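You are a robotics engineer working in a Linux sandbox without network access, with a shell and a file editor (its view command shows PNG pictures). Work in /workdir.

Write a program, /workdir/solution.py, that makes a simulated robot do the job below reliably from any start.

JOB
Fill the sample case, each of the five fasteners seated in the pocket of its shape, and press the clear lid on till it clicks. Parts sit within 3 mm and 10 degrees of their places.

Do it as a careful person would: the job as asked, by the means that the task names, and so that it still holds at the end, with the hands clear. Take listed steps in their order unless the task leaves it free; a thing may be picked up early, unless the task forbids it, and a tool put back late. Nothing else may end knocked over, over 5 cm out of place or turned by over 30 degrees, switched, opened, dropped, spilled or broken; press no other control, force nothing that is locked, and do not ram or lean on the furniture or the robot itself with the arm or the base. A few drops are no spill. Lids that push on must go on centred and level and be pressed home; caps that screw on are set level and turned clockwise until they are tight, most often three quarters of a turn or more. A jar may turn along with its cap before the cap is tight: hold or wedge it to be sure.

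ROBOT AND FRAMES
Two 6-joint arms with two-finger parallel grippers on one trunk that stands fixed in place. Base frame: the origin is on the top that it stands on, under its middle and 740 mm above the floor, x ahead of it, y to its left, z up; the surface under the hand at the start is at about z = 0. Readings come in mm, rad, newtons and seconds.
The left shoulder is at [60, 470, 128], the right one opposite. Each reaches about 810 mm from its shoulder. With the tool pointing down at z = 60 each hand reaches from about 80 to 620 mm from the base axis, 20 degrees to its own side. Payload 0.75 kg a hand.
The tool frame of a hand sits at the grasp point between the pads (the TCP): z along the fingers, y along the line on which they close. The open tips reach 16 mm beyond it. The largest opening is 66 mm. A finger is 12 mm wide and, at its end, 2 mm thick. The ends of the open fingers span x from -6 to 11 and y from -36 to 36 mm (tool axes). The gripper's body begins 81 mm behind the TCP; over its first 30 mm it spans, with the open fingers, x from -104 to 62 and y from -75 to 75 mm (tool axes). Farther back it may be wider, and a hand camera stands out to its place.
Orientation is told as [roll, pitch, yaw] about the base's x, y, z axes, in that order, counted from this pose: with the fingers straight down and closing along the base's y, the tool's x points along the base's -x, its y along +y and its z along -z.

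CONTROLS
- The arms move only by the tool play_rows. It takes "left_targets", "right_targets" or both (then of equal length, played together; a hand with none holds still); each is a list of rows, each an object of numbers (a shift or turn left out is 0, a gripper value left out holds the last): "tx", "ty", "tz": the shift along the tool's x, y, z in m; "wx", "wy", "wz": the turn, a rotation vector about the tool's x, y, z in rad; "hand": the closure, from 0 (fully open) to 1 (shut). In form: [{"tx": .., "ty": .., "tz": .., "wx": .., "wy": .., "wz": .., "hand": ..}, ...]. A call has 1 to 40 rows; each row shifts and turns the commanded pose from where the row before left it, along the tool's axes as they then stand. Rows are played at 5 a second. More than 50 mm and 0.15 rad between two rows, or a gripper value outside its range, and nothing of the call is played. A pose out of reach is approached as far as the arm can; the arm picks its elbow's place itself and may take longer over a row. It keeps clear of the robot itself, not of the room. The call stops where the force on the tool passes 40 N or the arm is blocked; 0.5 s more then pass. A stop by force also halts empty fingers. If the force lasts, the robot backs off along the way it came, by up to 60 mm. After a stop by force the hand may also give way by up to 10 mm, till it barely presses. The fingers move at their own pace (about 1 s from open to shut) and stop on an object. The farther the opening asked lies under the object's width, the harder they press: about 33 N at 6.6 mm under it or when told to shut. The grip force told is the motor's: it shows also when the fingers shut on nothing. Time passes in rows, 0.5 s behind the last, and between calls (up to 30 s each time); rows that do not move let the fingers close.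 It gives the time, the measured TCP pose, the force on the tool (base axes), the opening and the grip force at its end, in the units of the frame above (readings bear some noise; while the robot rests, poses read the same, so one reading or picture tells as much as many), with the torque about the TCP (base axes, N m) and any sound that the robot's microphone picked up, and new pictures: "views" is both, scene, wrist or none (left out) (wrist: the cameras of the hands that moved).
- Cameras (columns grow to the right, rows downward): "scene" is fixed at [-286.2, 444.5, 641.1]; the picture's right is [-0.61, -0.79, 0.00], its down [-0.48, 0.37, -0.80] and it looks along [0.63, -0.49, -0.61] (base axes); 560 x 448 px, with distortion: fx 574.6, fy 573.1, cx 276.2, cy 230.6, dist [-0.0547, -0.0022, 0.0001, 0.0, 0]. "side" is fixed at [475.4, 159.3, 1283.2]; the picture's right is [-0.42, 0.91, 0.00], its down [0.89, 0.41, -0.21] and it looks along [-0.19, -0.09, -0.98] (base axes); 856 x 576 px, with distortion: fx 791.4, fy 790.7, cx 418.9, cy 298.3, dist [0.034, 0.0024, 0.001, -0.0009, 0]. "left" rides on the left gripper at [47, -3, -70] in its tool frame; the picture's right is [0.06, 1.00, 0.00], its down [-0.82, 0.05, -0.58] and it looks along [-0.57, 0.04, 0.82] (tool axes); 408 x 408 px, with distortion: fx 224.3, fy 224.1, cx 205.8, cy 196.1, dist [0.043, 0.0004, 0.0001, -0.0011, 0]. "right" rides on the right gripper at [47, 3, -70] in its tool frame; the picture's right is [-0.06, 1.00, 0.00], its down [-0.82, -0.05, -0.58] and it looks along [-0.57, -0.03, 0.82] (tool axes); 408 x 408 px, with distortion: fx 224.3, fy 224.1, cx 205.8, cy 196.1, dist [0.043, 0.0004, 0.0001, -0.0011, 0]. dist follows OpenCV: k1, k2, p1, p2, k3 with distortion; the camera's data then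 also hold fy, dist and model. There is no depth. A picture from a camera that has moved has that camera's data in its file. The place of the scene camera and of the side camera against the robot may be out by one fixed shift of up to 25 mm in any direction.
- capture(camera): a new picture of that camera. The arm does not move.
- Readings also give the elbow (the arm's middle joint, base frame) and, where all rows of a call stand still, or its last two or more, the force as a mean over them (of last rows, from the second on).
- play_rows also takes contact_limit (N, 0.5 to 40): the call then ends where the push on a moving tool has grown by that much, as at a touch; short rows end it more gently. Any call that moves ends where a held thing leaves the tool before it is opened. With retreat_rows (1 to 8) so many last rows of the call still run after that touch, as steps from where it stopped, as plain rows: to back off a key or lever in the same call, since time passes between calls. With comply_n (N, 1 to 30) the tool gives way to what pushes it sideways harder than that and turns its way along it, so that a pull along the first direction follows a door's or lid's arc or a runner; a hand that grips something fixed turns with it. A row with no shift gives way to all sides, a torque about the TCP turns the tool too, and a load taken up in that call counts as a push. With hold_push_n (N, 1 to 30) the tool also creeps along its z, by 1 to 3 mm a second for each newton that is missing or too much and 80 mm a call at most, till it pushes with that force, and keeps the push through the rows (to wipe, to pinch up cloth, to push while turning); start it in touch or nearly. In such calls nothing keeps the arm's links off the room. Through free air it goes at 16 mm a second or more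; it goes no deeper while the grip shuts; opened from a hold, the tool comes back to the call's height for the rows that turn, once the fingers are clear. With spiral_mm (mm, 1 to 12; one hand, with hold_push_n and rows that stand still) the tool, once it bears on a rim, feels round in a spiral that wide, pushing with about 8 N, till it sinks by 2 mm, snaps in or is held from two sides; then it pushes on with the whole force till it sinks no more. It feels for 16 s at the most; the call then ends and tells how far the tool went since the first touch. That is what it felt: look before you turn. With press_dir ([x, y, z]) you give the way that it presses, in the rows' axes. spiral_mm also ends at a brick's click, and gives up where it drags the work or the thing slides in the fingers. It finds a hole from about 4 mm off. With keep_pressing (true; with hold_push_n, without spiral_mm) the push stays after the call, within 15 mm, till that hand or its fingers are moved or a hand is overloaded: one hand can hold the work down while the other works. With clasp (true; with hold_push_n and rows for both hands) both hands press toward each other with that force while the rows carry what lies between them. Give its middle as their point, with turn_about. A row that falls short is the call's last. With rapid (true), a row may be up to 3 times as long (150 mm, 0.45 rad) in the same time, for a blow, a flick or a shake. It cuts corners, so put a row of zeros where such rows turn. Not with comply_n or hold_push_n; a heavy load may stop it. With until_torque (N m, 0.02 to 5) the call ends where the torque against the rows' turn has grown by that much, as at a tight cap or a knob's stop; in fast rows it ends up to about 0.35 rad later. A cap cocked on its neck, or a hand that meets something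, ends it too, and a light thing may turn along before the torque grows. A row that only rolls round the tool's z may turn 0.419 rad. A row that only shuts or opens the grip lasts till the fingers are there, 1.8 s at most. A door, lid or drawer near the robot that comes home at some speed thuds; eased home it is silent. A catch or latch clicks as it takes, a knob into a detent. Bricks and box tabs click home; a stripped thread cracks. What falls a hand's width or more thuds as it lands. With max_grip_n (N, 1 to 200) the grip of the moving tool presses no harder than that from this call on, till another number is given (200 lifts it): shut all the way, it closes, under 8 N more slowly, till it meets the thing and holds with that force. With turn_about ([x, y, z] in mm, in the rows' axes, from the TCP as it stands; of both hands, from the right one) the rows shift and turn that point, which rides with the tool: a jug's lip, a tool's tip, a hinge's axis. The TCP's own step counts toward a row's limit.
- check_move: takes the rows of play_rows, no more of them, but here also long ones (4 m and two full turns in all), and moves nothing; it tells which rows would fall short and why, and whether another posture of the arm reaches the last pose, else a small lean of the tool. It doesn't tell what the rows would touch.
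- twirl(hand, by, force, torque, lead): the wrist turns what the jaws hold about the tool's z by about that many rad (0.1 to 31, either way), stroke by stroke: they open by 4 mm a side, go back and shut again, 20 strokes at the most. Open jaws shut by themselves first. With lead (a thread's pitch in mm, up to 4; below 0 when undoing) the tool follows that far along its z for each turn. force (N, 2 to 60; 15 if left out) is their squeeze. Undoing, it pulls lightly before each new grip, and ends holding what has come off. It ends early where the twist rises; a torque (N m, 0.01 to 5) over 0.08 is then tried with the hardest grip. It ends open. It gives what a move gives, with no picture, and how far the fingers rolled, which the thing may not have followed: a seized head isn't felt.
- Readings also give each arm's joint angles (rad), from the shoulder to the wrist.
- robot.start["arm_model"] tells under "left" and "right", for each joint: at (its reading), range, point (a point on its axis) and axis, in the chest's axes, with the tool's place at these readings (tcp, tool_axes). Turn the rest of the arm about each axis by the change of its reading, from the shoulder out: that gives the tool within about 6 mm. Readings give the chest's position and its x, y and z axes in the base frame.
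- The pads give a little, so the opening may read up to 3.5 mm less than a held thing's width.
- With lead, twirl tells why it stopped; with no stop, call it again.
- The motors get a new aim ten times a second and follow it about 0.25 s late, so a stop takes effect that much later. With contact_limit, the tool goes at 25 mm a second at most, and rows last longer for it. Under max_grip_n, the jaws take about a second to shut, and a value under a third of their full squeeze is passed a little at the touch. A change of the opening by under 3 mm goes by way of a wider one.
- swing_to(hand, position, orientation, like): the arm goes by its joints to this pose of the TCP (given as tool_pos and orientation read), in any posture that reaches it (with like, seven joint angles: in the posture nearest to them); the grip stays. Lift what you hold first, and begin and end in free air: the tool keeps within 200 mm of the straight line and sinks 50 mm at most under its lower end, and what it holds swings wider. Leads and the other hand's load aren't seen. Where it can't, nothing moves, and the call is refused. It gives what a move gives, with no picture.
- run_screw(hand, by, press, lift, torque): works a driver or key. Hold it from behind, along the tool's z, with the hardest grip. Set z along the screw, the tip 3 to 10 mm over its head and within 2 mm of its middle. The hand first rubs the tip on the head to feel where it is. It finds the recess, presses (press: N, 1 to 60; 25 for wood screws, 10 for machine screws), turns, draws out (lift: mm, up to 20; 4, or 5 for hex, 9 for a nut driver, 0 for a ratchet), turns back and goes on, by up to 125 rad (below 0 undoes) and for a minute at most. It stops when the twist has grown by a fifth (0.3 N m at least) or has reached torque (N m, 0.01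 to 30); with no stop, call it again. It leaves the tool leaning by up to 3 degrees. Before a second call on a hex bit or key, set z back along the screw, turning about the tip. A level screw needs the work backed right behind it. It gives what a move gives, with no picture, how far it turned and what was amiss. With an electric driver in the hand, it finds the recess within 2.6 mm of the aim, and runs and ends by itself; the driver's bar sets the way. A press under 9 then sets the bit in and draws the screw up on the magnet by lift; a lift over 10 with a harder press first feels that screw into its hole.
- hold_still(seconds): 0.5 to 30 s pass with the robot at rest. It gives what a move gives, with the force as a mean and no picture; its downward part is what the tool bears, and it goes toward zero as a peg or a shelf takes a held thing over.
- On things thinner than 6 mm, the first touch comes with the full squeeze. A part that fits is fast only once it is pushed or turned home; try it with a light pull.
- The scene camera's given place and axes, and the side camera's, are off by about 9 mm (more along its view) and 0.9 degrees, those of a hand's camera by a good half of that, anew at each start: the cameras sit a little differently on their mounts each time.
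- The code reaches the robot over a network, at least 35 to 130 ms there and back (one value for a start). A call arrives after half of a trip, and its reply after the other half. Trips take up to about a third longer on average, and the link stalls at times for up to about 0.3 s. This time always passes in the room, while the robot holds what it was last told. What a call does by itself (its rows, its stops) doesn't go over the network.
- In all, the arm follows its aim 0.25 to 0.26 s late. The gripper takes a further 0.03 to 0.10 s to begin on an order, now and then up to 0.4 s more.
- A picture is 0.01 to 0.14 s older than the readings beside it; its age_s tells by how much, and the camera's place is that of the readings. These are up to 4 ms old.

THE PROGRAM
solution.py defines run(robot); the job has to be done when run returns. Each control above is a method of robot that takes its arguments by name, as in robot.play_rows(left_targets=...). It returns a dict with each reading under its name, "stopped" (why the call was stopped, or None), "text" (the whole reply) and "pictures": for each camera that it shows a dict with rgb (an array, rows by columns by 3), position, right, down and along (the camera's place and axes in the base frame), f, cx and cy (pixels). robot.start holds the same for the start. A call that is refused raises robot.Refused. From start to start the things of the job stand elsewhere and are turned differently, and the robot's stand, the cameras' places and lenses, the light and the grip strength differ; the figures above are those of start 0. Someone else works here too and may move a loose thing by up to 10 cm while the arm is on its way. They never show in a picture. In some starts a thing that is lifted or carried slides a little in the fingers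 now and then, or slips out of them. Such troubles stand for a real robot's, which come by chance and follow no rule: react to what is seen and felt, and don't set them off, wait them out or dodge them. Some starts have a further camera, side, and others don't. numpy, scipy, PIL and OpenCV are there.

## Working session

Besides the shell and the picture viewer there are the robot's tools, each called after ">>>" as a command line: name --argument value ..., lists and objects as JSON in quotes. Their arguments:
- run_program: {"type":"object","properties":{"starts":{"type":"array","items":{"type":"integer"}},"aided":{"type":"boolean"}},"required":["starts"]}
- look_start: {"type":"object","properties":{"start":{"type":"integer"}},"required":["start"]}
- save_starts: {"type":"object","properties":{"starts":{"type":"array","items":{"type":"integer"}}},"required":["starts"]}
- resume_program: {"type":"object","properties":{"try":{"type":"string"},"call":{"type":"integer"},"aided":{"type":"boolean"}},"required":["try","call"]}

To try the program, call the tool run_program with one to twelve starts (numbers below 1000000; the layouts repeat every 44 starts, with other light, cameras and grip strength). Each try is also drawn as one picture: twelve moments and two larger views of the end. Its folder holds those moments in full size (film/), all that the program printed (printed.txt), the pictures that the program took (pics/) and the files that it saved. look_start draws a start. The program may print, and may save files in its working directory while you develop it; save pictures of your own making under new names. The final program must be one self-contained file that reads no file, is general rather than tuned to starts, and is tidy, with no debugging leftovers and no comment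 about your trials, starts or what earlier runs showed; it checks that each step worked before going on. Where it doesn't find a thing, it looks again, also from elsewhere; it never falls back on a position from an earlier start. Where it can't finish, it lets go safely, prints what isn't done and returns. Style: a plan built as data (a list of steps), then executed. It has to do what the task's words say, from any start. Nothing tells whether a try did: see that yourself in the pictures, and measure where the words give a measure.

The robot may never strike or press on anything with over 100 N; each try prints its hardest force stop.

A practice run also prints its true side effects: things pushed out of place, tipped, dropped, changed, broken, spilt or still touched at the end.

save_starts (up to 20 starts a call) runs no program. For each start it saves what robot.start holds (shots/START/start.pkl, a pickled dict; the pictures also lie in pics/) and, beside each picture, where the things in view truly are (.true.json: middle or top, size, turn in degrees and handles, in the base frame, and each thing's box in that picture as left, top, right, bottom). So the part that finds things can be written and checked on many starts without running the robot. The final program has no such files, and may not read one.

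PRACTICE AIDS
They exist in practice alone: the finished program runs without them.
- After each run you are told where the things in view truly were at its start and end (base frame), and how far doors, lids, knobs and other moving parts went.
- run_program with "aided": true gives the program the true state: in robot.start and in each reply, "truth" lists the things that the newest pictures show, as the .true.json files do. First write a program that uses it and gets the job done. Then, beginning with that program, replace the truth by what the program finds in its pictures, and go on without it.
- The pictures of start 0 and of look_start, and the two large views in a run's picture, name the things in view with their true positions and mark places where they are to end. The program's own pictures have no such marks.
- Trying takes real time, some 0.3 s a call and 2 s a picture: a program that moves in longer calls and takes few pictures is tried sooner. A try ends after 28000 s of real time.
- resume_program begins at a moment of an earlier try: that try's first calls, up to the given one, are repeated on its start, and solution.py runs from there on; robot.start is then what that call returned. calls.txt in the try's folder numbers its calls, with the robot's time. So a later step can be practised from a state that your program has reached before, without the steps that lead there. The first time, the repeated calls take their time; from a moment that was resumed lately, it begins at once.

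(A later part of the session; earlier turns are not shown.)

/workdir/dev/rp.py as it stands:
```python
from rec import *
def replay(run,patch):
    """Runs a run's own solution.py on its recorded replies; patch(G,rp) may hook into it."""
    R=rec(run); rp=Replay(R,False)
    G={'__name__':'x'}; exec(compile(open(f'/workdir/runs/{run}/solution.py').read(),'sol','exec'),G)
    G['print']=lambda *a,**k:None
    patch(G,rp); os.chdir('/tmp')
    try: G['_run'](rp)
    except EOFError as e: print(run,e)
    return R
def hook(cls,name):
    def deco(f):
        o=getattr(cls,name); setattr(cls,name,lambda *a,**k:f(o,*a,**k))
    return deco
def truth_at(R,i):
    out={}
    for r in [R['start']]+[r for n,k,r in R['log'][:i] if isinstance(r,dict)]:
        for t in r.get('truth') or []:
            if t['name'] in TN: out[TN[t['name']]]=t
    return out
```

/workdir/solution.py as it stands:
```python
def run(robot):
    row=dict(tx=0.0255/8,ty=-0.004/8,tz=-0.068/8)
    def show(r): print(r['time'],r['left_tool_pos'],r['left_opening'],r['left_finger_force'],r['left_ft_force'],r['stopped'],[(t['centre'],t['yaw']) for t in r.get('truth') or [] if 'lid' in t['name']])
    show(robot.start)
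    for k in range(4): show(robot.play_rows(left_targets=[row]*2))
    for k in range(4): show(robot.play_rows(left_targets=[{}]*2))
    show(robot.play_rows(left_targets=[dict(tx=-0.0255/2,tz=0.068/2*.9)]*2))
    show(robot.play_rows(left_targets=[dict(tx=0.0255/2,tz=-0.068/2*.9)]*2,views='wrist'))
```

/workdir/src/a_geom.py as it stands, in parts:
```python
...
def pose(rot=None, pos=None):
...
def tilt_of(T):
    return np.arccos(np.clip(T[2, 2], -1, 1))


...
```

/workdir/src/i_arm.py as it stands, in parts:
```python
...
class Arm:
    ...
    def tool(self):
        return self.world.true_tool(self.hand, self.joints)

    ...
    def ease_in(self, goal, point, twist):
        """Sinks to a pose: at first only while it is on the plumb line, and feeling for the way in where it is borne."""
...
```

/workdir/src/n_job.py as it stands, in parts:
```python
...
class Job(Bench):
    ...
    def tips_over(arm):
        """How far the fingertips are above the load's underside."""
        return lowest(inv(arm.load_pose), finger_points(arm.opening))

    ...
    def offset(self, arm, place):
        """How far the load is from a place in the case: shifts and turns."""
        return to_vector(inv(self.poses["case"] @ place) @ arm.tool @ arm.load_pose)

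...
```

View /workdir/view/a.png

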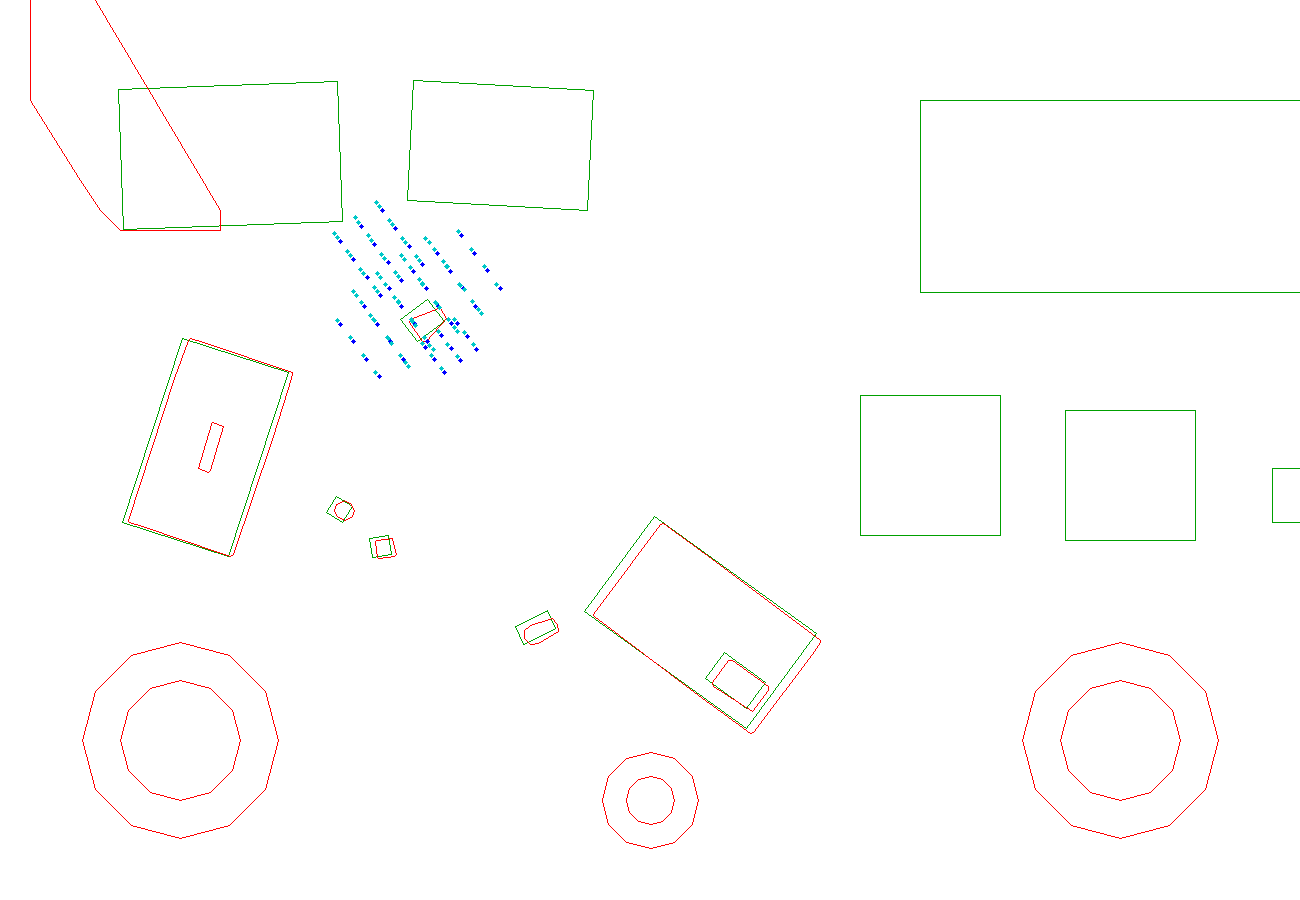

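```bash
cd /workdir/dev; cat > t64.py <<'E'
"""tips_over and the outcome of each ease_in."""
from rp import *
import sys
for run in sys.argv[1:]:
    cur={}
    def patch(G,rp):
        @hook(G['Job'],'enter')
        def _(o,J,arm,place):
            cur['J']=J; cur['p']=place; o(J,arm,place)
        @hook(G['Arm'],'ease_in')
        def _(o,arm,goal,point,*k):
            n=rp.i; o(arm,goal,point,*k); J=cur['J']; off=J.offset(arm,cur['p'])
            if arm.load!='lid': print(run[4:],n,'%-8s'%arm.load,'lean %2.0f'%(tilt_of(arm.hold.tool@pose(DOWN))/DEG),'tips %.1f'%J.tips_over(arm),'off',np.round(off[:3],1),'tips over case %.1f'%(J.tips_over(arm)+off[2]-6.4),'F %.0f'%arm.force[2],'calls',rp.i-n,flush=True)
    replay(run,patch)
E
(timeout 550 python t64.py 029_start14 029_start10 029_start11 > /tmp/a1 &  timeout 550 python t64.py 029_start30 029_start13 029_start24 > /tmp/a2; wait); cat /tmp/a1 /tmp/a2
```

```text
start14 117 buckle   lean  0 tips 5.1 off [0.2 0.5 2.3] tips over case 1.0 F 5 calls 28
start14 177 wheel    lean  0 tips 7.5 off [-0.4 -0.3  1.9] tips over case 3.1 F 3 calls 15
start14 224 two-hole lean 10 tips 5.5 off [0.3 0.1 2.1] tips over case 1.3 F 4 calls 16
start14 273 cube     lean 20 tips 2.9 off [-1.6 -0.8  4.2] tips over case 0.7 F 11 calls 29
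start14 310 cube     lean 20 tips 2.3 off [-2.1 -1.   4.4] tips over case 0.3 F 12 calls 18
start14 335 cube     lean 20 tips 2.1 off [-1.3 -0.3  4.7] tips over case 0.3 F 10 calls 12
start14 390 cube     lean  0 tips 5.9 off [0.5 0.  1.4] tips over case 0.9 F 3 calls 12
start14 434 ball     lean 10 tips 4.5 off [-2.7  0.1  2. ] tips over case 0.1 F 7 calls 15
start10 57 buckle   lean 10 tips 3.9 off [ 1.1 -0.6  3.9] tips over case 1.5 F 10 calls 24
start10 112 wheel    lean  0 tips 5.4 off [-0.3 -0.2  1.4] tips over case 0.4 F 5 calls 16
start10 160 two-hole lean 20 tips 6.2 off [ 0.5 -0.   2.6] tips over case 2.4 F 1 calls 14
start10 204 cube     lean  0 tips 5.7 off [0.7 0.9 2.6] tips over case 1.9 F 4 calls 16
start10 254 ball     lean 20 tips 5.5 off [-0.7  1.9  2.6] tips over case 1.6 F 4 calls 22
start11 109 buckle   lean 30 tips 5.1 off [-0.6  0.6  2.3] tips over case 1.0 F 3 calls 30
start11 169 wheel    lean  0 tips 3.8 off [ 0.9 -0.8  2.8] tips over case 0.2 F 10 calls 16
start11 217 two-hole lean 30 tips 6.0 off [ 0.  -0.3  2.3] tips over case 1.9 F 3 calls 17
start11 264 cube     lean 10 tips 5.7 off [0.3 0.5 1.9] tips over case 1.1 F 4 calls 15
start11 310 ball     lean 10 tips 6.4 off [-0.4 -0.1  2.2] tips over case 2.2 F 3 calls 14
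start30 64 buckle   lean 20 tips 8.6 off [2.  1.2 2.2] tips over case 4.3 F 7 calls 16
start30 135 wheel    lean 10 tips 2.3 off [-1.  -1.7  4.5] tips over case 0.5 F 11 calls 30
start30 181 wheel    lean 10 tips 1.7 off [ 0.  -1.5  5.2] tips over case 0.5 F 13 calls 23
start30 220 wheel    lean 10 tips 1.7 off [-1.6 -2.5  5. ] tips over case 0.3 F 11 calls 20
start30 284 wheel    lean 10 tips 6.7 off [-0.3 -0.8  3.3] tips over case 3.5 F 11 calls 16
start30 343 two-hole lean 20 tips 3.1 off [-0.5 -0.4  3.8] tips over case 0.5 F 12 calls 20
start30 396 cube     lean  0 tips 5.1 off [ 0.2 -1.1  1.8] tips over case 0.5 F 6 calls 14
start30 445 ball     lean 20 tips 6.1 off [ 0.3 -1.2  2.2] tips over case 1.9 F 3 calls 24
start13 61 buckle   lean 10 tips 5.7 off [ 0.6 -0.5  1.8] tips over case 1.2 F 3 calls 11
start13 104 wheel    lean  0 tips 9.0 off [0.3 0.4 1.4] tips over case 4.0 F 3 calls 17
start13 154 two-hole lean  0 tips 3.0 off [ 0.7 -0.7  3.9] tips over case 0.5 F 13 calls 15
start13 202 cube     lean 20 tips 3.2 off [0.7 0.3 3.3] tips over case 0.1 F 4 calls 20
start13 256 ball     lean 30 tips 4.5 off [ 1.2 -2.2  2.4] tips over case 0.5 F 3 calls 8
start24 60 buckle   lean 20 tips 4.4 off [-0.6  0.5  2.4] tips over case 0.5 F 3 calls 15
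start24 106 wheel    lean  0 tips 5.3 off [-0.6  0.1  2.4] tips over case 1.4 F 2 calls 25
start24 184 two-hole lean 20 tips 5.6 off [-0.7  0.2  1.9] tips over case 1.2 F 2 calls 20
start24 247 cube     lean  0 tips 5.2 off [-0.2  0.   2. ] tips over case 0.9 F 2 calls 17
start24 295 ball     lean 20 tips 4.3 off [-1.4 -0.4  2.6] tips over case 0.4 F 6 calls 15
```

```bash
cd /workdir; ls; wc -l src/*; ls dev; ls runs 2>/dev/null | tail -5
```

```text
bak
dev
pics
runs
shots
solution.py
src
start0
view
  157 src/a_geom.py
  138 src/b_shot.py
   67 src/c_fingers.py
  103 src/d_case.py
  105 src/e_parts.py
   41 src/f_lid.py
   26 src/f_solids.py
   66 src/g_kin.py
   65 src/h_world.py
  199 src/i_arm.py
  104 src/j_room.py
  102 src/k_spot.py
  206 src/l_bench.py
   90 src/m_grips.py
  292 src/n_job.py
   34 src/o_run.py
 1795 total
an6.py
an9.py
ba_case.py
ba_case2.py
ba_case3.py
ba_fing.py
ba_fing2.py
ba_lid.py
ba_parts.py
case_ba.pkl
case_ba3.pkl
common.py
devlib.py
e1.py
e10.py
e11.py
e12.py
e13.py
e14.py
e15.py
e16.py
e2.py
e20.py
e3.py
e4.py
e5.py
e6.py
e7.py
e8.py
e9.py
ed.py
explib.py
fits_008_start28.pkl
fits_008_start33.pkl
hyst.pkl
lib.py
lidviews.pkl
log.py
mk.sh
mont.py
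ov.py
partviews.pkl
rec.py
refit_008_start28_left.pkl
refit_008_start28_right.pkl
refit_008_start33_left.pkl
refit_008_start33_right.pkl
rp.py
seats.pkl
show.py
sm.sh
t1.py
t10.py
t11.py
t12.py
t13.py
t14.py
t15.py
t16.py
t17.py
t18.py
t19.py
t2.py
t20.py
t21.py
t22.py
t3.py
t30.py
t31.py
t4.py
t40.py
t41.py
t42.py
t43.py
t44.py
t45.py
t46.py
t5.py
t50.py
t51.py
t52.py
t53.py
t54.py
t55.py
t56.py
t57.py
t58.py
t59.py
t6.py
t60.py
t61.py
t62.py
t63.py
t64.py
t7.py
t8.py
t9.py
tab.py
029_start18
029_start24
029_start30
029_start9
030_start11
```

```bash
cd /workdir; cat src/n_job.py
```

```text
# ---------------------------------------------------------------- the job

TIPS = np.array([PAD_X, 0.0, TIP_Z])
HARDEST_PRESS = 36.0
FOOT_ROOM = 116.0


class Job(Bench):
    """The steps of the job; achieved and seated tell what holds so far."""

    def __init__(self, robot):
        super().__init__(robot)
        self.achieved = set()

    # ------------------------------------------------------------ taking hold

    def reaches(self, arm, tool, opening):
        """Whether there is a way to above a pose and down to it."""
        above = shift(z=HOVER) @ tool
        path, down = self.room.route(arm, above), arm.line(above, tool)
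        if path is None or down is None:
            return False
        self.make_way(arm)
        return arm.allows(np.r_[path, down], opening)

    def fetch(self, name):
        """Finds a thing and takes it, unless a hand has it already; gives that hand's arm."""
        for arm in self.arms:
            if arm.load == name:
                return arm
        self.free_hands()
        self.see_neighbours(name, *self.find(name))
        for _, hold in Chooser(self, name).holds(self.poses[name])[:12]:
            if hold.arm not in self.tuned:
                self.tune(hold.arm)
            if self.reaches(hold.arm, self.poses[name] @ hold.tool, hold.opening):
                self.pick(name, hold)
                return hold.arm
        raise Trouble(f"no way to take the {name}")

    def pick(self, name, hold):
        arm, planned = hold.arm, self.poses[name]

        def goal(height):
            tool = self.poses[name] @ hold.tool
            floor = CASE_TOP * raised(name, self.poses[name])
            return shift(z=height + max(floor + 1.0 - lowest(tool, finger_points(hold.opening)), 0.0)) @ tool

        self.travel(arm, goal(HOVER))
        if not self.observe(name, arm, arm.look()) or moved(planned, self.poses[name]):
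            raise Trouble(f"the {name} isn't where it was")
        arm.move(goal(SOLIDS[name][-1][:, 2].max() - hold.tips + 9), 15.0, hold.opening)
        if not self.track(name, arm, arm.look()):
            raise Trouble(f"the {name} isn't where it was")
        arm.move(goal(8.0), 8.0)
        arm.lower(goal(0.5), TIPS)
        if arm.miss(goal(0.0), TIPS)[2] < -1.2:
            arm.move(goal(0.0))
        arm.set_fingers(0.0)
        lying, squared = inv(arm.tool) @ self.poses[name], inv(hold.tool)
        arm.load, arm.load_pose, arm.hold = name, pose(squared[:3, :3], (lying[0, 3], 0.0, lying[2, 3])), hold
        standing = stands(self.poses.pop(name))
        if not -4.5 < arm.opening - hold.width < 2.5:
            self.let_go(arm)
            raise Trouble(f"the fingers missed the {name}")
        doubt = ((1.5, 1.5, 0.3), (1.0, 1.0, 3.0)) if standing else (2.0, 6.0)
        seen = self.see_load(arm, arm.look(), *doubt)
        arm.load_known = standing and seen and self.tips_over(arm) > 3.5

    def see_load(self, arm, shot, slide=0.4, twist=0.7):
        """Refits where the load sits in the hand; False if it doesn't show there."""
        fit = self.fit(arm.load, shot, arm.mount @ arm.load_pose, spread(slide, twist))
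        if fit.share < LEAST_SHARE[arm.load]:
            return False
        arm.load_pose = inv(arm.mount) @ fit.T
        for piece in SCREENS[arm.load]:
            shot.hide(apply(fit.T, piece))
        return True

    @staticmethod
    def tips_over(arm):
        """How far the fingertips are above the load's underside."""
        return lowest(inv(arm.load_pose), finger_points(arm.opening))

    # ------------------------------------------------------------ letting go

    def let_go(self, arm):
        arm.ease_off(TIPS)
        name, T = arm.load, arm.tool @ arm.load_pose
        arm.load = None
        self.world.put(name, T if raised(name, T) or tilt_of(T) > 45 * DEG else levelled(T, 0.0))
        arm.set_fingers(min(max(arm.hold.opening, arm.opening + 12), FULL_OPENING))
        arm.move(shift(z=45) @ arm.tool)

    def set_down(self, arm):
        """Leaves the load at a free place on the table, or else on whatever is under it."""
        tools = [at @ inv(arm.load_pose) for _, at in Chooser(self, arm.load).spots(arm.hold)[:12]]
        tool = next((tool for tool in tools if self.reaches(arm, tool, arm.hold.opening)), None)
        if tool is None:
            tool = shift(z=-lowest(arm.tool @ arm.load_pose, HULLS[arm.load])) @ arm.tool
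            arm.move(shift(z=HOVER) @ tool)
        else:
            self.travel(arm, shift(z=HOVER) @ tool)
            arm.move(shift(z=14) @ tool)
        arm.lower(shift(z=-2) @ tool, TIPS)
        self.let_go(arm)

    def free_hands(self):
        for arm in self.arms:
            if arm.load:
                self.set_down(arm)

    def recover(self):
        """Takes note of a load that is lost, and lifts the hands clear of the things."""
        for arm in self.arms:
            if arm.load:
                with suppress(Trouble):
                    arm.set_fingers(0.0)
                if arm.opening < 0.4 * arm.hold.width:
                    self.world.put(arm.load, levelled(arm.tool @ arm.load_pose, 0.0), 60.0, 90.0)
                    self.achieved.discard("checked")
                    arm.load = None
            height = lowest(arm.tool @ arm.load_pose, HULLS[arm.load]) if arm.load else lowest(arm.tool, finger_points(arm.opening))
            if height < 60:
                arm.move(shift(z=70 - height) @ arm.tool)

    # ------------------------------------------------------------ bringing home

    def sight(self, arm):
        """Takes a picture; refits the load in the hand and the case under it."""
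        shot = arm.look()
        if not (self.see_load(arm, shot) or self.see_load(arm, shot, 3.0, 8.0)):
            arm.load_known = False
            raise Trouble(f"the {arm.load} has shifted in the hand")
        before = self.poses["case"]
        if not (self.track("case", arm, shot) or self.observe("case", arm, shot)):
            self.recover()
            self.find("case", [arm])
        elif not moved(before, self.poses["case"]):
            return
        raise Trouble("the case isn't where it was")

    def over(self, arm, place, height):
        """The tool's pose with the load so high above a place in the case."""
        return self.poses["case"] @ shift(z=height) @ place @ inv(arm.load_pose)

    def offset(self, arm, place):
        """How far the load is from a place in the case: shifts and turns."""
        return to_vector(inv(self.poses["case"] @ place) @ arm.tool @ arm.load_pose)

    def carry(self, name):
        """Brings a thing above its place, by way of the table where it has to be taken anew; gives the arm and the place."""
        for _ in range(4):
            arm = self.fetch(name)
            chooser = Chooser(self, name)
            for cost, place in chooser.homes(arm.hold) if arm.load_known else ():
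                if cost <= chooser.detour and self.reaches(arm, self.over(arm, place, 0.0), arm.hold.opening):
                    self.travel(arm, self.over(arm, place, HOVER))
                    self.sight(arm)
                    return arm, place
            self.set_down(arm)
        raise Trouble(f"no way to the case with the {name}")

    def enter(self, arm, place):
        """Lowers the load well past the case's top, looking and correcting on the way."""
        rim, point = CASE_TOP - place[2, 3], arm.load_pose[:3, 3]
        for _ in range(3):
            arm.move(self.over(arm, place, rim + 18))
            self.sight(arm)
            arm.move(self.over(arm, place, rim + 9), 6.0)
            arm.lower(self.over(arm, place, rim + 4), point)
            self.sight(arm)
            depth = np.clip(self.tips_over(arm) - 0.8, 3.0, 4.0)
            arm.ease_in(self.over(arm, place, rim - depth), point, 0.004 if arm.load == "lid" else 0.012)
            self.world.loosen("case", 1.0, 0.5)
            self.sight(arm)
            offset = self.offset(arm, place)
            if offset[2] < rim - 2.4 and np.linalg.norm(offset[:2]) < 3.0:
                return
        arm.load_known = False
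        raise Trouble(f"the {arm.load} doesn't go in")

    def see_seat(self, name, arm, shot):
        """Looks whether a fastener shows seated where it was left, and refines its place as a mark on the case."""
        place, case = self.seated.pop(name), self.expect("case", arm, shot)[0]
        views = [(shot, part_matcher(PARTS[name], balanced(shot, self.poses["case"]), True))]
        fit = fit_pose(views, case @ place, spread((1.5, 1.5, 0.3), (1.0, 1.0, 4.0)), (8, 5, 3, 2))
        seat = levelled(inv(case) @ fit.T, POCKET_FLOOR)
        if fit.share >= LEAST_SHARE[name] and apart(seat, shift(*POCKETS[name][0])) < 3.0:
            self.seated[name] = seat
        return name in self.seated

    # ------------------------------------------------------------ shifting the case

    def crowding(self):
        """The shift that takes the case to where its lid passes the arms' feet; None if it needs none."""
        rim = apply(self.poses["case"], at_height(along_outline(LID, 2.0)[0], 0.0))[:, :2]
        away = min((point - arm.chain.shoulder[:2] for arm in self.arms for point in rim), key=np.linalg.norm)
        lack = FOOT_ROOM - np.linalg.norm(away)
        return shift(*(lack + 9) * unit(away)) if lack > 0 else None

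    def draw_case(self, by):
        """Draws the case along the table under the fingertips."""
        prisms = self.room.prisms(["case"])
        holds = [Hold("case", arm, angle, 33.0, lean, (lean / (20 * DEG)) ** 2)
                 for arm in self.tuned for angle in (90, 270) for lean in LEANS]
        for _, hold in ranked([(hold.cost + self.room.cost(hold.arm, self.poses["case"] @ hold.tool, hold.opening, prisms), hold)
                               for hold in holds]):
            arm, tool = hold.arm, self.poses["case"] @ hold.tool
            if self.reaches(arm, tool, hold.opening) and arm.line(tool, by @ tool) is not None:
                self.travel(arm, shift(z=HOVER) @ tool)
                if not self.track("case", arm, arm.look()):
                    raise Trouble("the case isn't where it was")
                tool = self.poses["case"] @ hold.tool
                arm.move(shift(z=10) @ tool, opening=hold.opening)
                arm.lower(shift(z=-3) @ tool, TIPS)
                arm.move(by @ arm.tool, 4.0)
                arm.ease_off(TIPS)
                arm.move(shift(z=45) @ arm.tool)
                self.world.put("case", by @ self.poses["case"])
                return
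        raise Trouble("no way to shift the case")

    # ------------------------------------------------------------ the steps

    def get_bearings(self):
        self.survey()
        self.achieved.add("found")

    def make_room(self):
        for _ in range(3):
            by = self.crowding()
            if by is None:
                self.achieved.add("room")
                return
            self.draw_case(by)
            self.find("case")
        raise Trouble("the case stays too near an arm's foot")

    def stow(self, name):
        arm, place = self.carry(name)
        self.enter(arm, place)
        self.let_go(arm)
        self.seated[name] = place
        self.world.loosen("case", 1.0, 0.5)
        shot = arm.look()
        if not self.track("case", arm, shot):
            arm, shot = self.find("case")
        if not self.see_seat(name, arm, shot):
            raise Trouble(f"the {name} isn't seated")

    def check_filling(self):
        """Looks at the uncovered case from two sides."""
        self.free_hands()
        self.find("lid")
        if not stands(self.poses["lid"]):
            self.set_down(self.fetch("lid"))
        self.make_room()
        unlike = None
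        for _ in range(2):
            arm, shot = self.look_for("case", None, unlike) or self.find("case")
            unlike = arm.tool
            astray = [name for name in PARTS if not self.see_seat(name, arm, shot)]
            if astray:
                raise Trouble("not seated: " + ", ".join(astray))
        self.achieved.add("checked")

    def close(self):
        arm, place = self.carry("lid")
        self.enter(arm, place)
        arm.heard_click = False
        with suppress(Trouble):
            for _ in range(30):
                if arm.force[2] > HARDEST_PRESS or arm.heard_click and self.offset(arm, place)[2] < 2.0:
                    break
                arm.sink(arm.load_pose[:3, 3], 1.5)
        if not arm.heard_click:
            self.achieved.discard("checked")
            raise Trouble("the lid hasn't clicked home")
        self.achieved.add("closed")
        self.let_go(arm)

    def withdraw(self):
        for arm in self.arms:
            if arm.load and "closed" in self.achieved:
                self.let_go(arm)
        self.free_hands()
        for arm in self.arms:
            self.park(arm)
        self.achieved.add("clear")
```

```bash
cd /workdir; cat src/l_bench.py src/m_grips.py src/o_run.py
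```

```text
# ---------------------------------------------------------------- keeping track of the things

THINGS = ("case", "lid", *PARTS)
PERIODS = {"case": 2 * np.pi, "lid": np.pi, **{name: part.period for name, part in PARTS.items()}}
LEAST_SHARE = {"case": 0.5, "lid": 0.5, **dict.fromkeys(PARTS, 0.65)}
LOOK_FROM = {"case": 270.0, "lid": 260.0, **dict.fromkeys(PARTS, 190.0)}
# What each thing may come to lie on, within which outline, and how high.
SHELVES = {"lid": [("case", PLATE, CASE_TOP - 3), ("case", PLATE * (2.0, 2.6), CASE_TOP / 2)],
           **dict.fromkeys(PARTS, [("lid", LID, LID_TOP), ("case", BLOCK, CASE_TOP - 3)])}
SLANT = 14 * DEG
SIGHT = np.array([-np.sin(SLANT), 0.0, np.cos(SLANT)])
SURVEY = [(260, 330), (260, 30), (420, 180), (130, 230), (430, 420), (380, -120), (140, -120), (180, 460), (300, -330)]


def levelled(T, z):
    return flat(T[0, 3], T[1, 3], yaw_of(T), z)


def apart(A, B):
    return np.linalg.norm(A[:2, 3] - B[:2, 3])


def moved(A, B):
    return apart(A, B) > 25 or twist_between(A, B) > 15 * DEG


class Bench:
    """The arms and the things on the table, as the hands' cameras tell of them."""

    def __init__(self, robot):
        self.world = World({hand: Chain(robot.start, hand) for hand in HANDS}, (*THINGS, "guess"))
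        self.poses = self.world.poses
        self.room = Room(self.world)
        self.arms = [Arm(robot, hand, self.world) for hand in HANDS]
        self.seated = {}
        self.wide_shots, self.tuned, self.area = [], set(), None

    # ------------------------------------------------------------ getting about

    def make_way(self, arm):
        """Parks the other arm on its own side."""
        for other in self.arms:
            if other is not arm:
                self.park(other)

    def park(self, arm):
        side = np.sign(arm.chain.shoulder[1])
        if arm.tool[1, 3] * side < 340 or arm.tool[2, 3] < 170:
            self.travel(arm, pose(DOWN, arm.chain.shoulder + (310, -50 * side, 110)))

    def travel(self, arm, goal, pace=42.0):
        path = self.room.route(arm, goal)
        if path is None:
            raise Trouble("no free way for the arm")
        arm.follow(path, pace, None if arm.load else FULL_OPENING)

    def viewpoints(self, arm, target, distance, prisms):
        """Tool poses whose camera looks at a point, each with its cost."""
        heading = np.arctan2(*(target - arm.chain.shoulder)[1::-1])
        for yaw in np.arange(-150, 181, 30) * DEG:
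            for lean in np.array([-15, 0, 15, 30]) * DEG:
                rot = (turn(z=heading + yaw) @ pose(DOWN) @ turn(y=-lean))[:3, :3]
                tool = pose(rot, target - rot @ (inv(arm.mount)[:3, 3] + distance * SIGHT))
                cost = self.room.cost(arm, tool, FULL_OPENING, prisms, 35.0)
                if cost < np.inf:
                    sight = target - np.linspace(60, distance, 8)[:, None] * (rot @ SIGHT)
                    cost += 5 * (self.room.gap(sight, prisms) < 12) + ((SLANT + lean) / (32 * DEG)) ** 2
                    yield cost + 0.3 * np.abs(arm.solve(tool) - arm.joints).max(), tool

    def look_at(self, xy, distance, arms=None, unlike=None):
        """Takes a picture of a place; with unlike, with the hand turned otherwise than in that pose."""
        target, prisms = np.r_[xy, 10.0], self.room.prisms()
        options = [(cost + (arm is not self.arms[0]), arm, tool) for arm in arms or self.arms
                   for cost, tool in self.viewpoints(arm, target, distance, prisms)
                   if unlike is None or np.linalg.norm(to_vector(inv(unlike) @ tool)[3:]) > 75 * DEG]
        for _, arm, tool in sorted(options, key=lambda option: option[0])[:12]:
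            path = self.room.route(arm, tool)
            if path is not None:
                self.make_way(arm)
                if arm.allows(path, FULL_OPENING):
                    arm.follow(path, 42.0, None if arm.load else FULL_OPENING)
                    return arm, arm.look()
        return None, None

    # ------------------------------------------------------------ reading pictures

    def spot(self, name, shot, around, toppled):
        shelves = [(footprint(apply(self.poses[under], at_height(outline, 0.0))), height)
                   for under, outline, height in SHELVES.get(name, ()) if under in self.poses]
        return spot(name, shot, around, shelves, toppled)

    def fit(self, name, shot, guess, cov, start=None):
        """Fits a thing's pose in the camera's frame."""
        start = guess if start is None else start
        image = balanced(shot, flat(*(shot.pose @ start)[:2, 3]))
        if name == "case":
            chroma = np.ptp(cv2.GaussianBlur(image, (0, 0), 1.0), axis=2)
            covered = cv2.dilate((chroma > 0.16).astype(np.uint8), np.ones((7, 7)))
            filling = [filling_matcher(part, place, image) for part, place in self.seated.items() if part in PARTS]
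            return fit_case(shot, guess, cov, start, [part for part in POCKETS if part not in self.seated], covered, filling)
        match = lid_matcher(shot) if name == "lid" else part_matcher(PARTS[name], image)
        return fit_pose([(shot, match)], guess, cov, (8, 5, 3, 2), start)

    def expect(self, name, arm, shot):
        return self.world.expect(name, arm.hand, shot.joints, arm.mount)

    def learn(self, expected, fit):
        self.world.learn(expected, fit)
        for name, place in self.seated.items():
            self.poses[name] = self.poses["case"] @ place

    def track(self, name, arm, shot, start=None):
        """Refines the pose of a thing that shows where it is expected."""
        expected = self.expect(name, arm, shot)
        fit = self.fit(name, shot, *expected[:2], start)
        if fit.share >= LEAST_SHARE[name] and fit.good >= 15:
            self.learn(expected, fit)
            return True
        return False

    def observe(self, name, arm, shot, within=np.inf):
        """Finds a thing in a picture, within some way of its last place, and takes in its pose."""
        fits, last = [], self.poses[name]
        for _, T in self.spot(name, shot, last, True):
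            if apart(T, last) < within:
                self.world.put("guess", aligned(T, last, PERIODS[name]), 6.0, 8.0)
                fit = self.fit(name, shot, *self.expect("guess", arm, shot)[:2])
                standing = stands(self.poses.pop("guess"))
                fits.append((fit.share * min(fit.good, 30) * (1.0 if standing else 0.9), fit, standing))
        _, fit, standing = max(fits, key=lambda item: item[0], default=(0, None, False))
        if fit is None or fit.share < LEAST_SHARE[name]:
            return False
        guess, cov, _ = self.expect(name, arm, shot)
        off = to_vector(inv(guess) @ fit.T)
        if standing != stands(last) or twist_between(guess, fit.T) > 12 * DEG or off @ np.linalg.solve(cov + fit.cov, off) > 30:
            self.world.put(name, levelled(shot.pose @ fit.T, 0.0) if standing else shot.pose @ fit.T)
        return self.track(name, arm, shot, fit.T)

    def see_neighbours(self, name, arm, shot):
        """Takes note of loose things near this one that have been moved."""
        for other in [other for other in self.poses if other != name and other not in self.seated]:
            if apart(self.poses[other], self.poses[name]) < (160 if other in PARTS and name in PARTS else 260):
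                self.observe(other, arm, shot, 130.0)

    # ------------------------------------------------------------ searching

    def sweep(self, names, places):
        """Takes wide pictures of one stretch of the table after another; gives what each shows of these things."""
        for xy in places:
            arm, shot = self.look_at(xy, 380.0)
            if shot is not None:
                self.wide_shots.append((arm, shot))
                yield {name: distinct(self.spot(name, shot, flat(*xy), False), 0.0, 60.0, np.inf)[:2] for name in names}

    def survey(self):
        best = {}
        for count, sightings in enumerate(self.sweep(THINGS, SURVEY), 1):
            for name, found in sightings.items():
                if found and found[0][0] < best.get(name, np.inf):
                    best[name] = found[0][0]
                    self.world.put(name, found[0][1], 30.0, 40.0)
            if count >= 2 and len(best) == len(THINGS):
                break
        if "case" not in best:
            raise Trouble("the case is nowhere to be seen")
        self.tune(self.arms[0])
        for name in THINGS[1:]:
            with suppress(Trouble):
                self.find(name)
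        corners = np.concatenate([apply(T, HULLS[name]) for name, T in self.poses.items()])
        self.area = footprint(corners)

    def map_tall_things(self):
        for arm, shot in self.wide_shots:
            shot.pose = self.world.true_tool(arm.hand, shot.joints) @ inv(arm.mount)
        self.room.tall = tall_things([shot for _, shot in self.wide_shots])

    def look_for(self, name, arms=None, unlike=None):
        arm, shot = self.look_at(self.poses[name][:2, 3], LOOK_FROM[name], arms, unlike)
        return (arm, shot) if shot is not None and self.observe(name, arm, shot) else None

    def find(self, name, arms=None):
        """Sees a thing from near by, where it was last or anywhere else; gives the arm that saw it and its picture."""
        seen = name in self.poses and self.look_for(name, arms)
        if seen:
            return seen
        last = self.poses.get(name)
        for sightings in self.sweep([name], SURVEY if last is None else [last[:2, 3], *SURVEY]):
            for _, T in sightings[name]:
                self.world.put(name, T, 30.0, 40.0)
                seen = self.look_for(name)
                if seen:
                    return seen
                if last is not None:
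                    self.world.put(name, last, 30.0, 40.0)
        raise Trouble(f"the {name} is nowhere to be seen")

    def tune(self, arm):
        """Learns what an arm's readings are out by from the case, seen from different sides."""
        for unlike in (False, True):
            if not self.look_for("case", [arm], arm.tool if unlike else None):
                self.find("case")
        self.tuned.add(arm)
        self.map_tall_things()


# ---------------------------------------------------------------- choosing how to take hold

# For each thing: the hand's turn against it, the width between the pads, and how much worse that hold is.
GRIPS = {
    "buckle": [(0, 31.8, 0.0), (180, 31.8, 0.0), (90, 49.8, 0.5), (270, 49.8, 0.5)],
    "cube": [(angle, 19.0, 0.0) for angle in range(0, 360, 90)],
    "two-hole": [(0, 19.9, 0.0), (180, 19.9, 0.0), (90, 35.8, 3.0), (270, 35.8, 3.0)],
    "ball": [(angle, 19.0, 0.0) for angle in range(0, 360, 30)],
    "wheel": [(90, 33.4, 0.0), (270, 33.4, 0.0)],
    "lid": [(0, 13.7, 0.0), (180, 13.7, 0.0)],
}
TIP_LEVELS = {"case": CASE_TOP, "lid": LID_TOP + 3.0, **dict.fromkeys(PARTS, 5.5)}
LEANS = np.array([0, 10, -10, 20, -20, 30, -30, 40]) * DEG
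HOVER = 65.0


class Hold:
    """A way for an arm to hold a thing: the tool's pose in the thing's frame."""

    def __init__(self, name, arm, angle, width, lean, cost):
        self.arm, self.width, self.cost = arm, width, cost
        self.opening = min(width + 17, FULL_OPENING)
        self.tips = TIP_LEVELS[name]
        height = self.tips + 4 * np.cos(lean) + 5 * abs(np.sin(lean))
        self.tool = shift(z=height) @ turn(z=angle * DEG) @ pose(DOWN) @ turn(y=-lean) @ shift(-PAD_X, 0, 4 - TIP_Z)


def places(name):
    """The poses in the case's frame at which a thing is home."""
    home = shift(z=PLATE_TOP) if name == "lid" else shift(*POCKETS[name][0], POCKET_FLOOR)
    return [home @ turn(z=yaw) for yaw in np.arange(0, 2 * np.pi - 0.01, PERIODS[name] or 30 * DEG)]


def ranked(costed):
    """The (cost, choice) pairs that can be done at all, cheapest first."""
    return sorted((pair for pair in costed if pair[0] < np.inf), key=lambda pair: pair[0])


class Chooser:
    """Ranks the ways to bring a thing home, or to where it can be taken better."""

    def __init__(self, bench, name):
        self.bench, self.name, self.room = bench, name, bench.room
        self.prisms = self.room.prisms([name])
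        self.beside_case = self.room.prisms([name, "case"] + list(bench.seated) * (name == "lid"))
        self.onward, known = {}, {}
        for arm in bench.arms:
            for angle, width, worse in GRIPS[name]:
                for lean in LEANS:
                    hold = Hold(name, arm, angle, width, lean, worse + (lean / (20 * DEG)) ** 2 + (arm.hand == "right"))
                    kind = arm, lean, angle % (round(PERIODS[name] / DEG) or 1)
                    if kind not in known:
                        known[kind] = min((cost for cost, _ in self.homes(hold)), default=np.inf)
                    self.onward[hold] = known[kind]
        self.detour = min(hold.cost + cost for hold, cost in self.onward.items()) + 7.0

    def cost(self, hold, at):
        """What it costs to come straight down to a thing at this pose."""
        tool = at @ hold.tool
        cost = self.room.cost(hold.arm, tool, hold.opening, self.beside_case if raised(self.name, at) else self.prisms)
        return cost if cost == np.inf else max(cost, self.room.strain(hold.arm, hold.arm.solve(shift(z=HOVER + 5) @ tool)))

    def homes(self, hold):
        """The thing's places in the case for a hold, each with its cost; better where the camera faces the case."""
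        costed = []
        for place in places(self.name):
            ahead = apply(place @ hold.tool, (-45.0, 0.0, 0.0))
            blind = (self.name != "lid") * max(outside(BLOCK, ahead) + 10, 0) / 40
            costed.append((self.cost(hold, self.bench.poses["case"] @ place) + blind, place))
        return ranked(costed)

    def holds(self, at):
        """The holds on the thing where it lies, best first."""
        return ranked([(hold.cost + self.cost(hold, at) + min(onward, self.detour), hold) for hold, onward in self.onward.items()])

    def spots(self, hold):
        """Free poses on the table where a hold can leave the thing, best first for taking it home from there."""
        finishing = [other for _, other in ranked([(other.cost + cost, other) for other, cost in self.onward.items()])[:8]]
        area, costed = self.bench.area, []
        grid = np.stack(np.meshgrid(*(np.arange(a, b, 40.0) for a, b in zip(area.min(0), area.max(0)))), -1).reshape(-1, 2)
        for xy in grid[outside(area, grid) < 0]:
            for yaw in np.arange(0, 360, 30) * DEG:
                at = flat(*xy, yaw)
                cost = self.cost(hold, at) if self.room.gap(apply(at, HULLS[self.name]), self.prisms) > 15 else np.inf
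                if cost < 12:
                    costed.append((cost + min((other.cost + self.onward[other] + self.cost(other, at) for other in finishing),
                                              default=0.0) + apart(at, hold.arm.tool) / 300, at))
        return ranked(costed)


# ---------------------------------------------------------------- the plan

Step = namedtuple("Step", "title action arguments needs achieves")
PLAN = [
    Step("find the things", Job.get_bearings, (), (), "found"),
    Step("make room round the case", Job.make_room, (), ("found",), "room"),
    *(Step(f"seat the {name}", Job.stow, (name,), ("found",), name) for name in PARTS),
    Step("check the filling", Job.check_filling, (), tuple(PARTS), "checked"),
    Step("press the lid on", Job.close, (), ("checked",), "closed"),
    Step("take the hands clear", Job.withdraw, (), (), "clear"),
]
TRIES = 8


def run(robot):
    """Takes the first step whose result doesn't hold, again and again, till none is left that may be tried."""
    job, failures, troubled = Job(robot), Counter(), False
    while True:
        holds = job.achieved.union(job.seated)
        undone = [step for step in PLAN if step.achieves not in holds]
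        step = next((step for step in undone if holds.issuperset(step.needs) and failures[step] < TRIES), None)
        if step is None:
            break
        try:
            if troubled:
                job.recover()
                troubled = False
            else:
                step.action(job, *step.arguments)
        except Trouble as trouble:
            print(f"{step.title}: {trouble}")
            failures[step] += 1
            troubled = True
    print("Not done: " + "; ".join(step.title for step in undone) if undone else "The case is filled and its lid has clicked home.")
```

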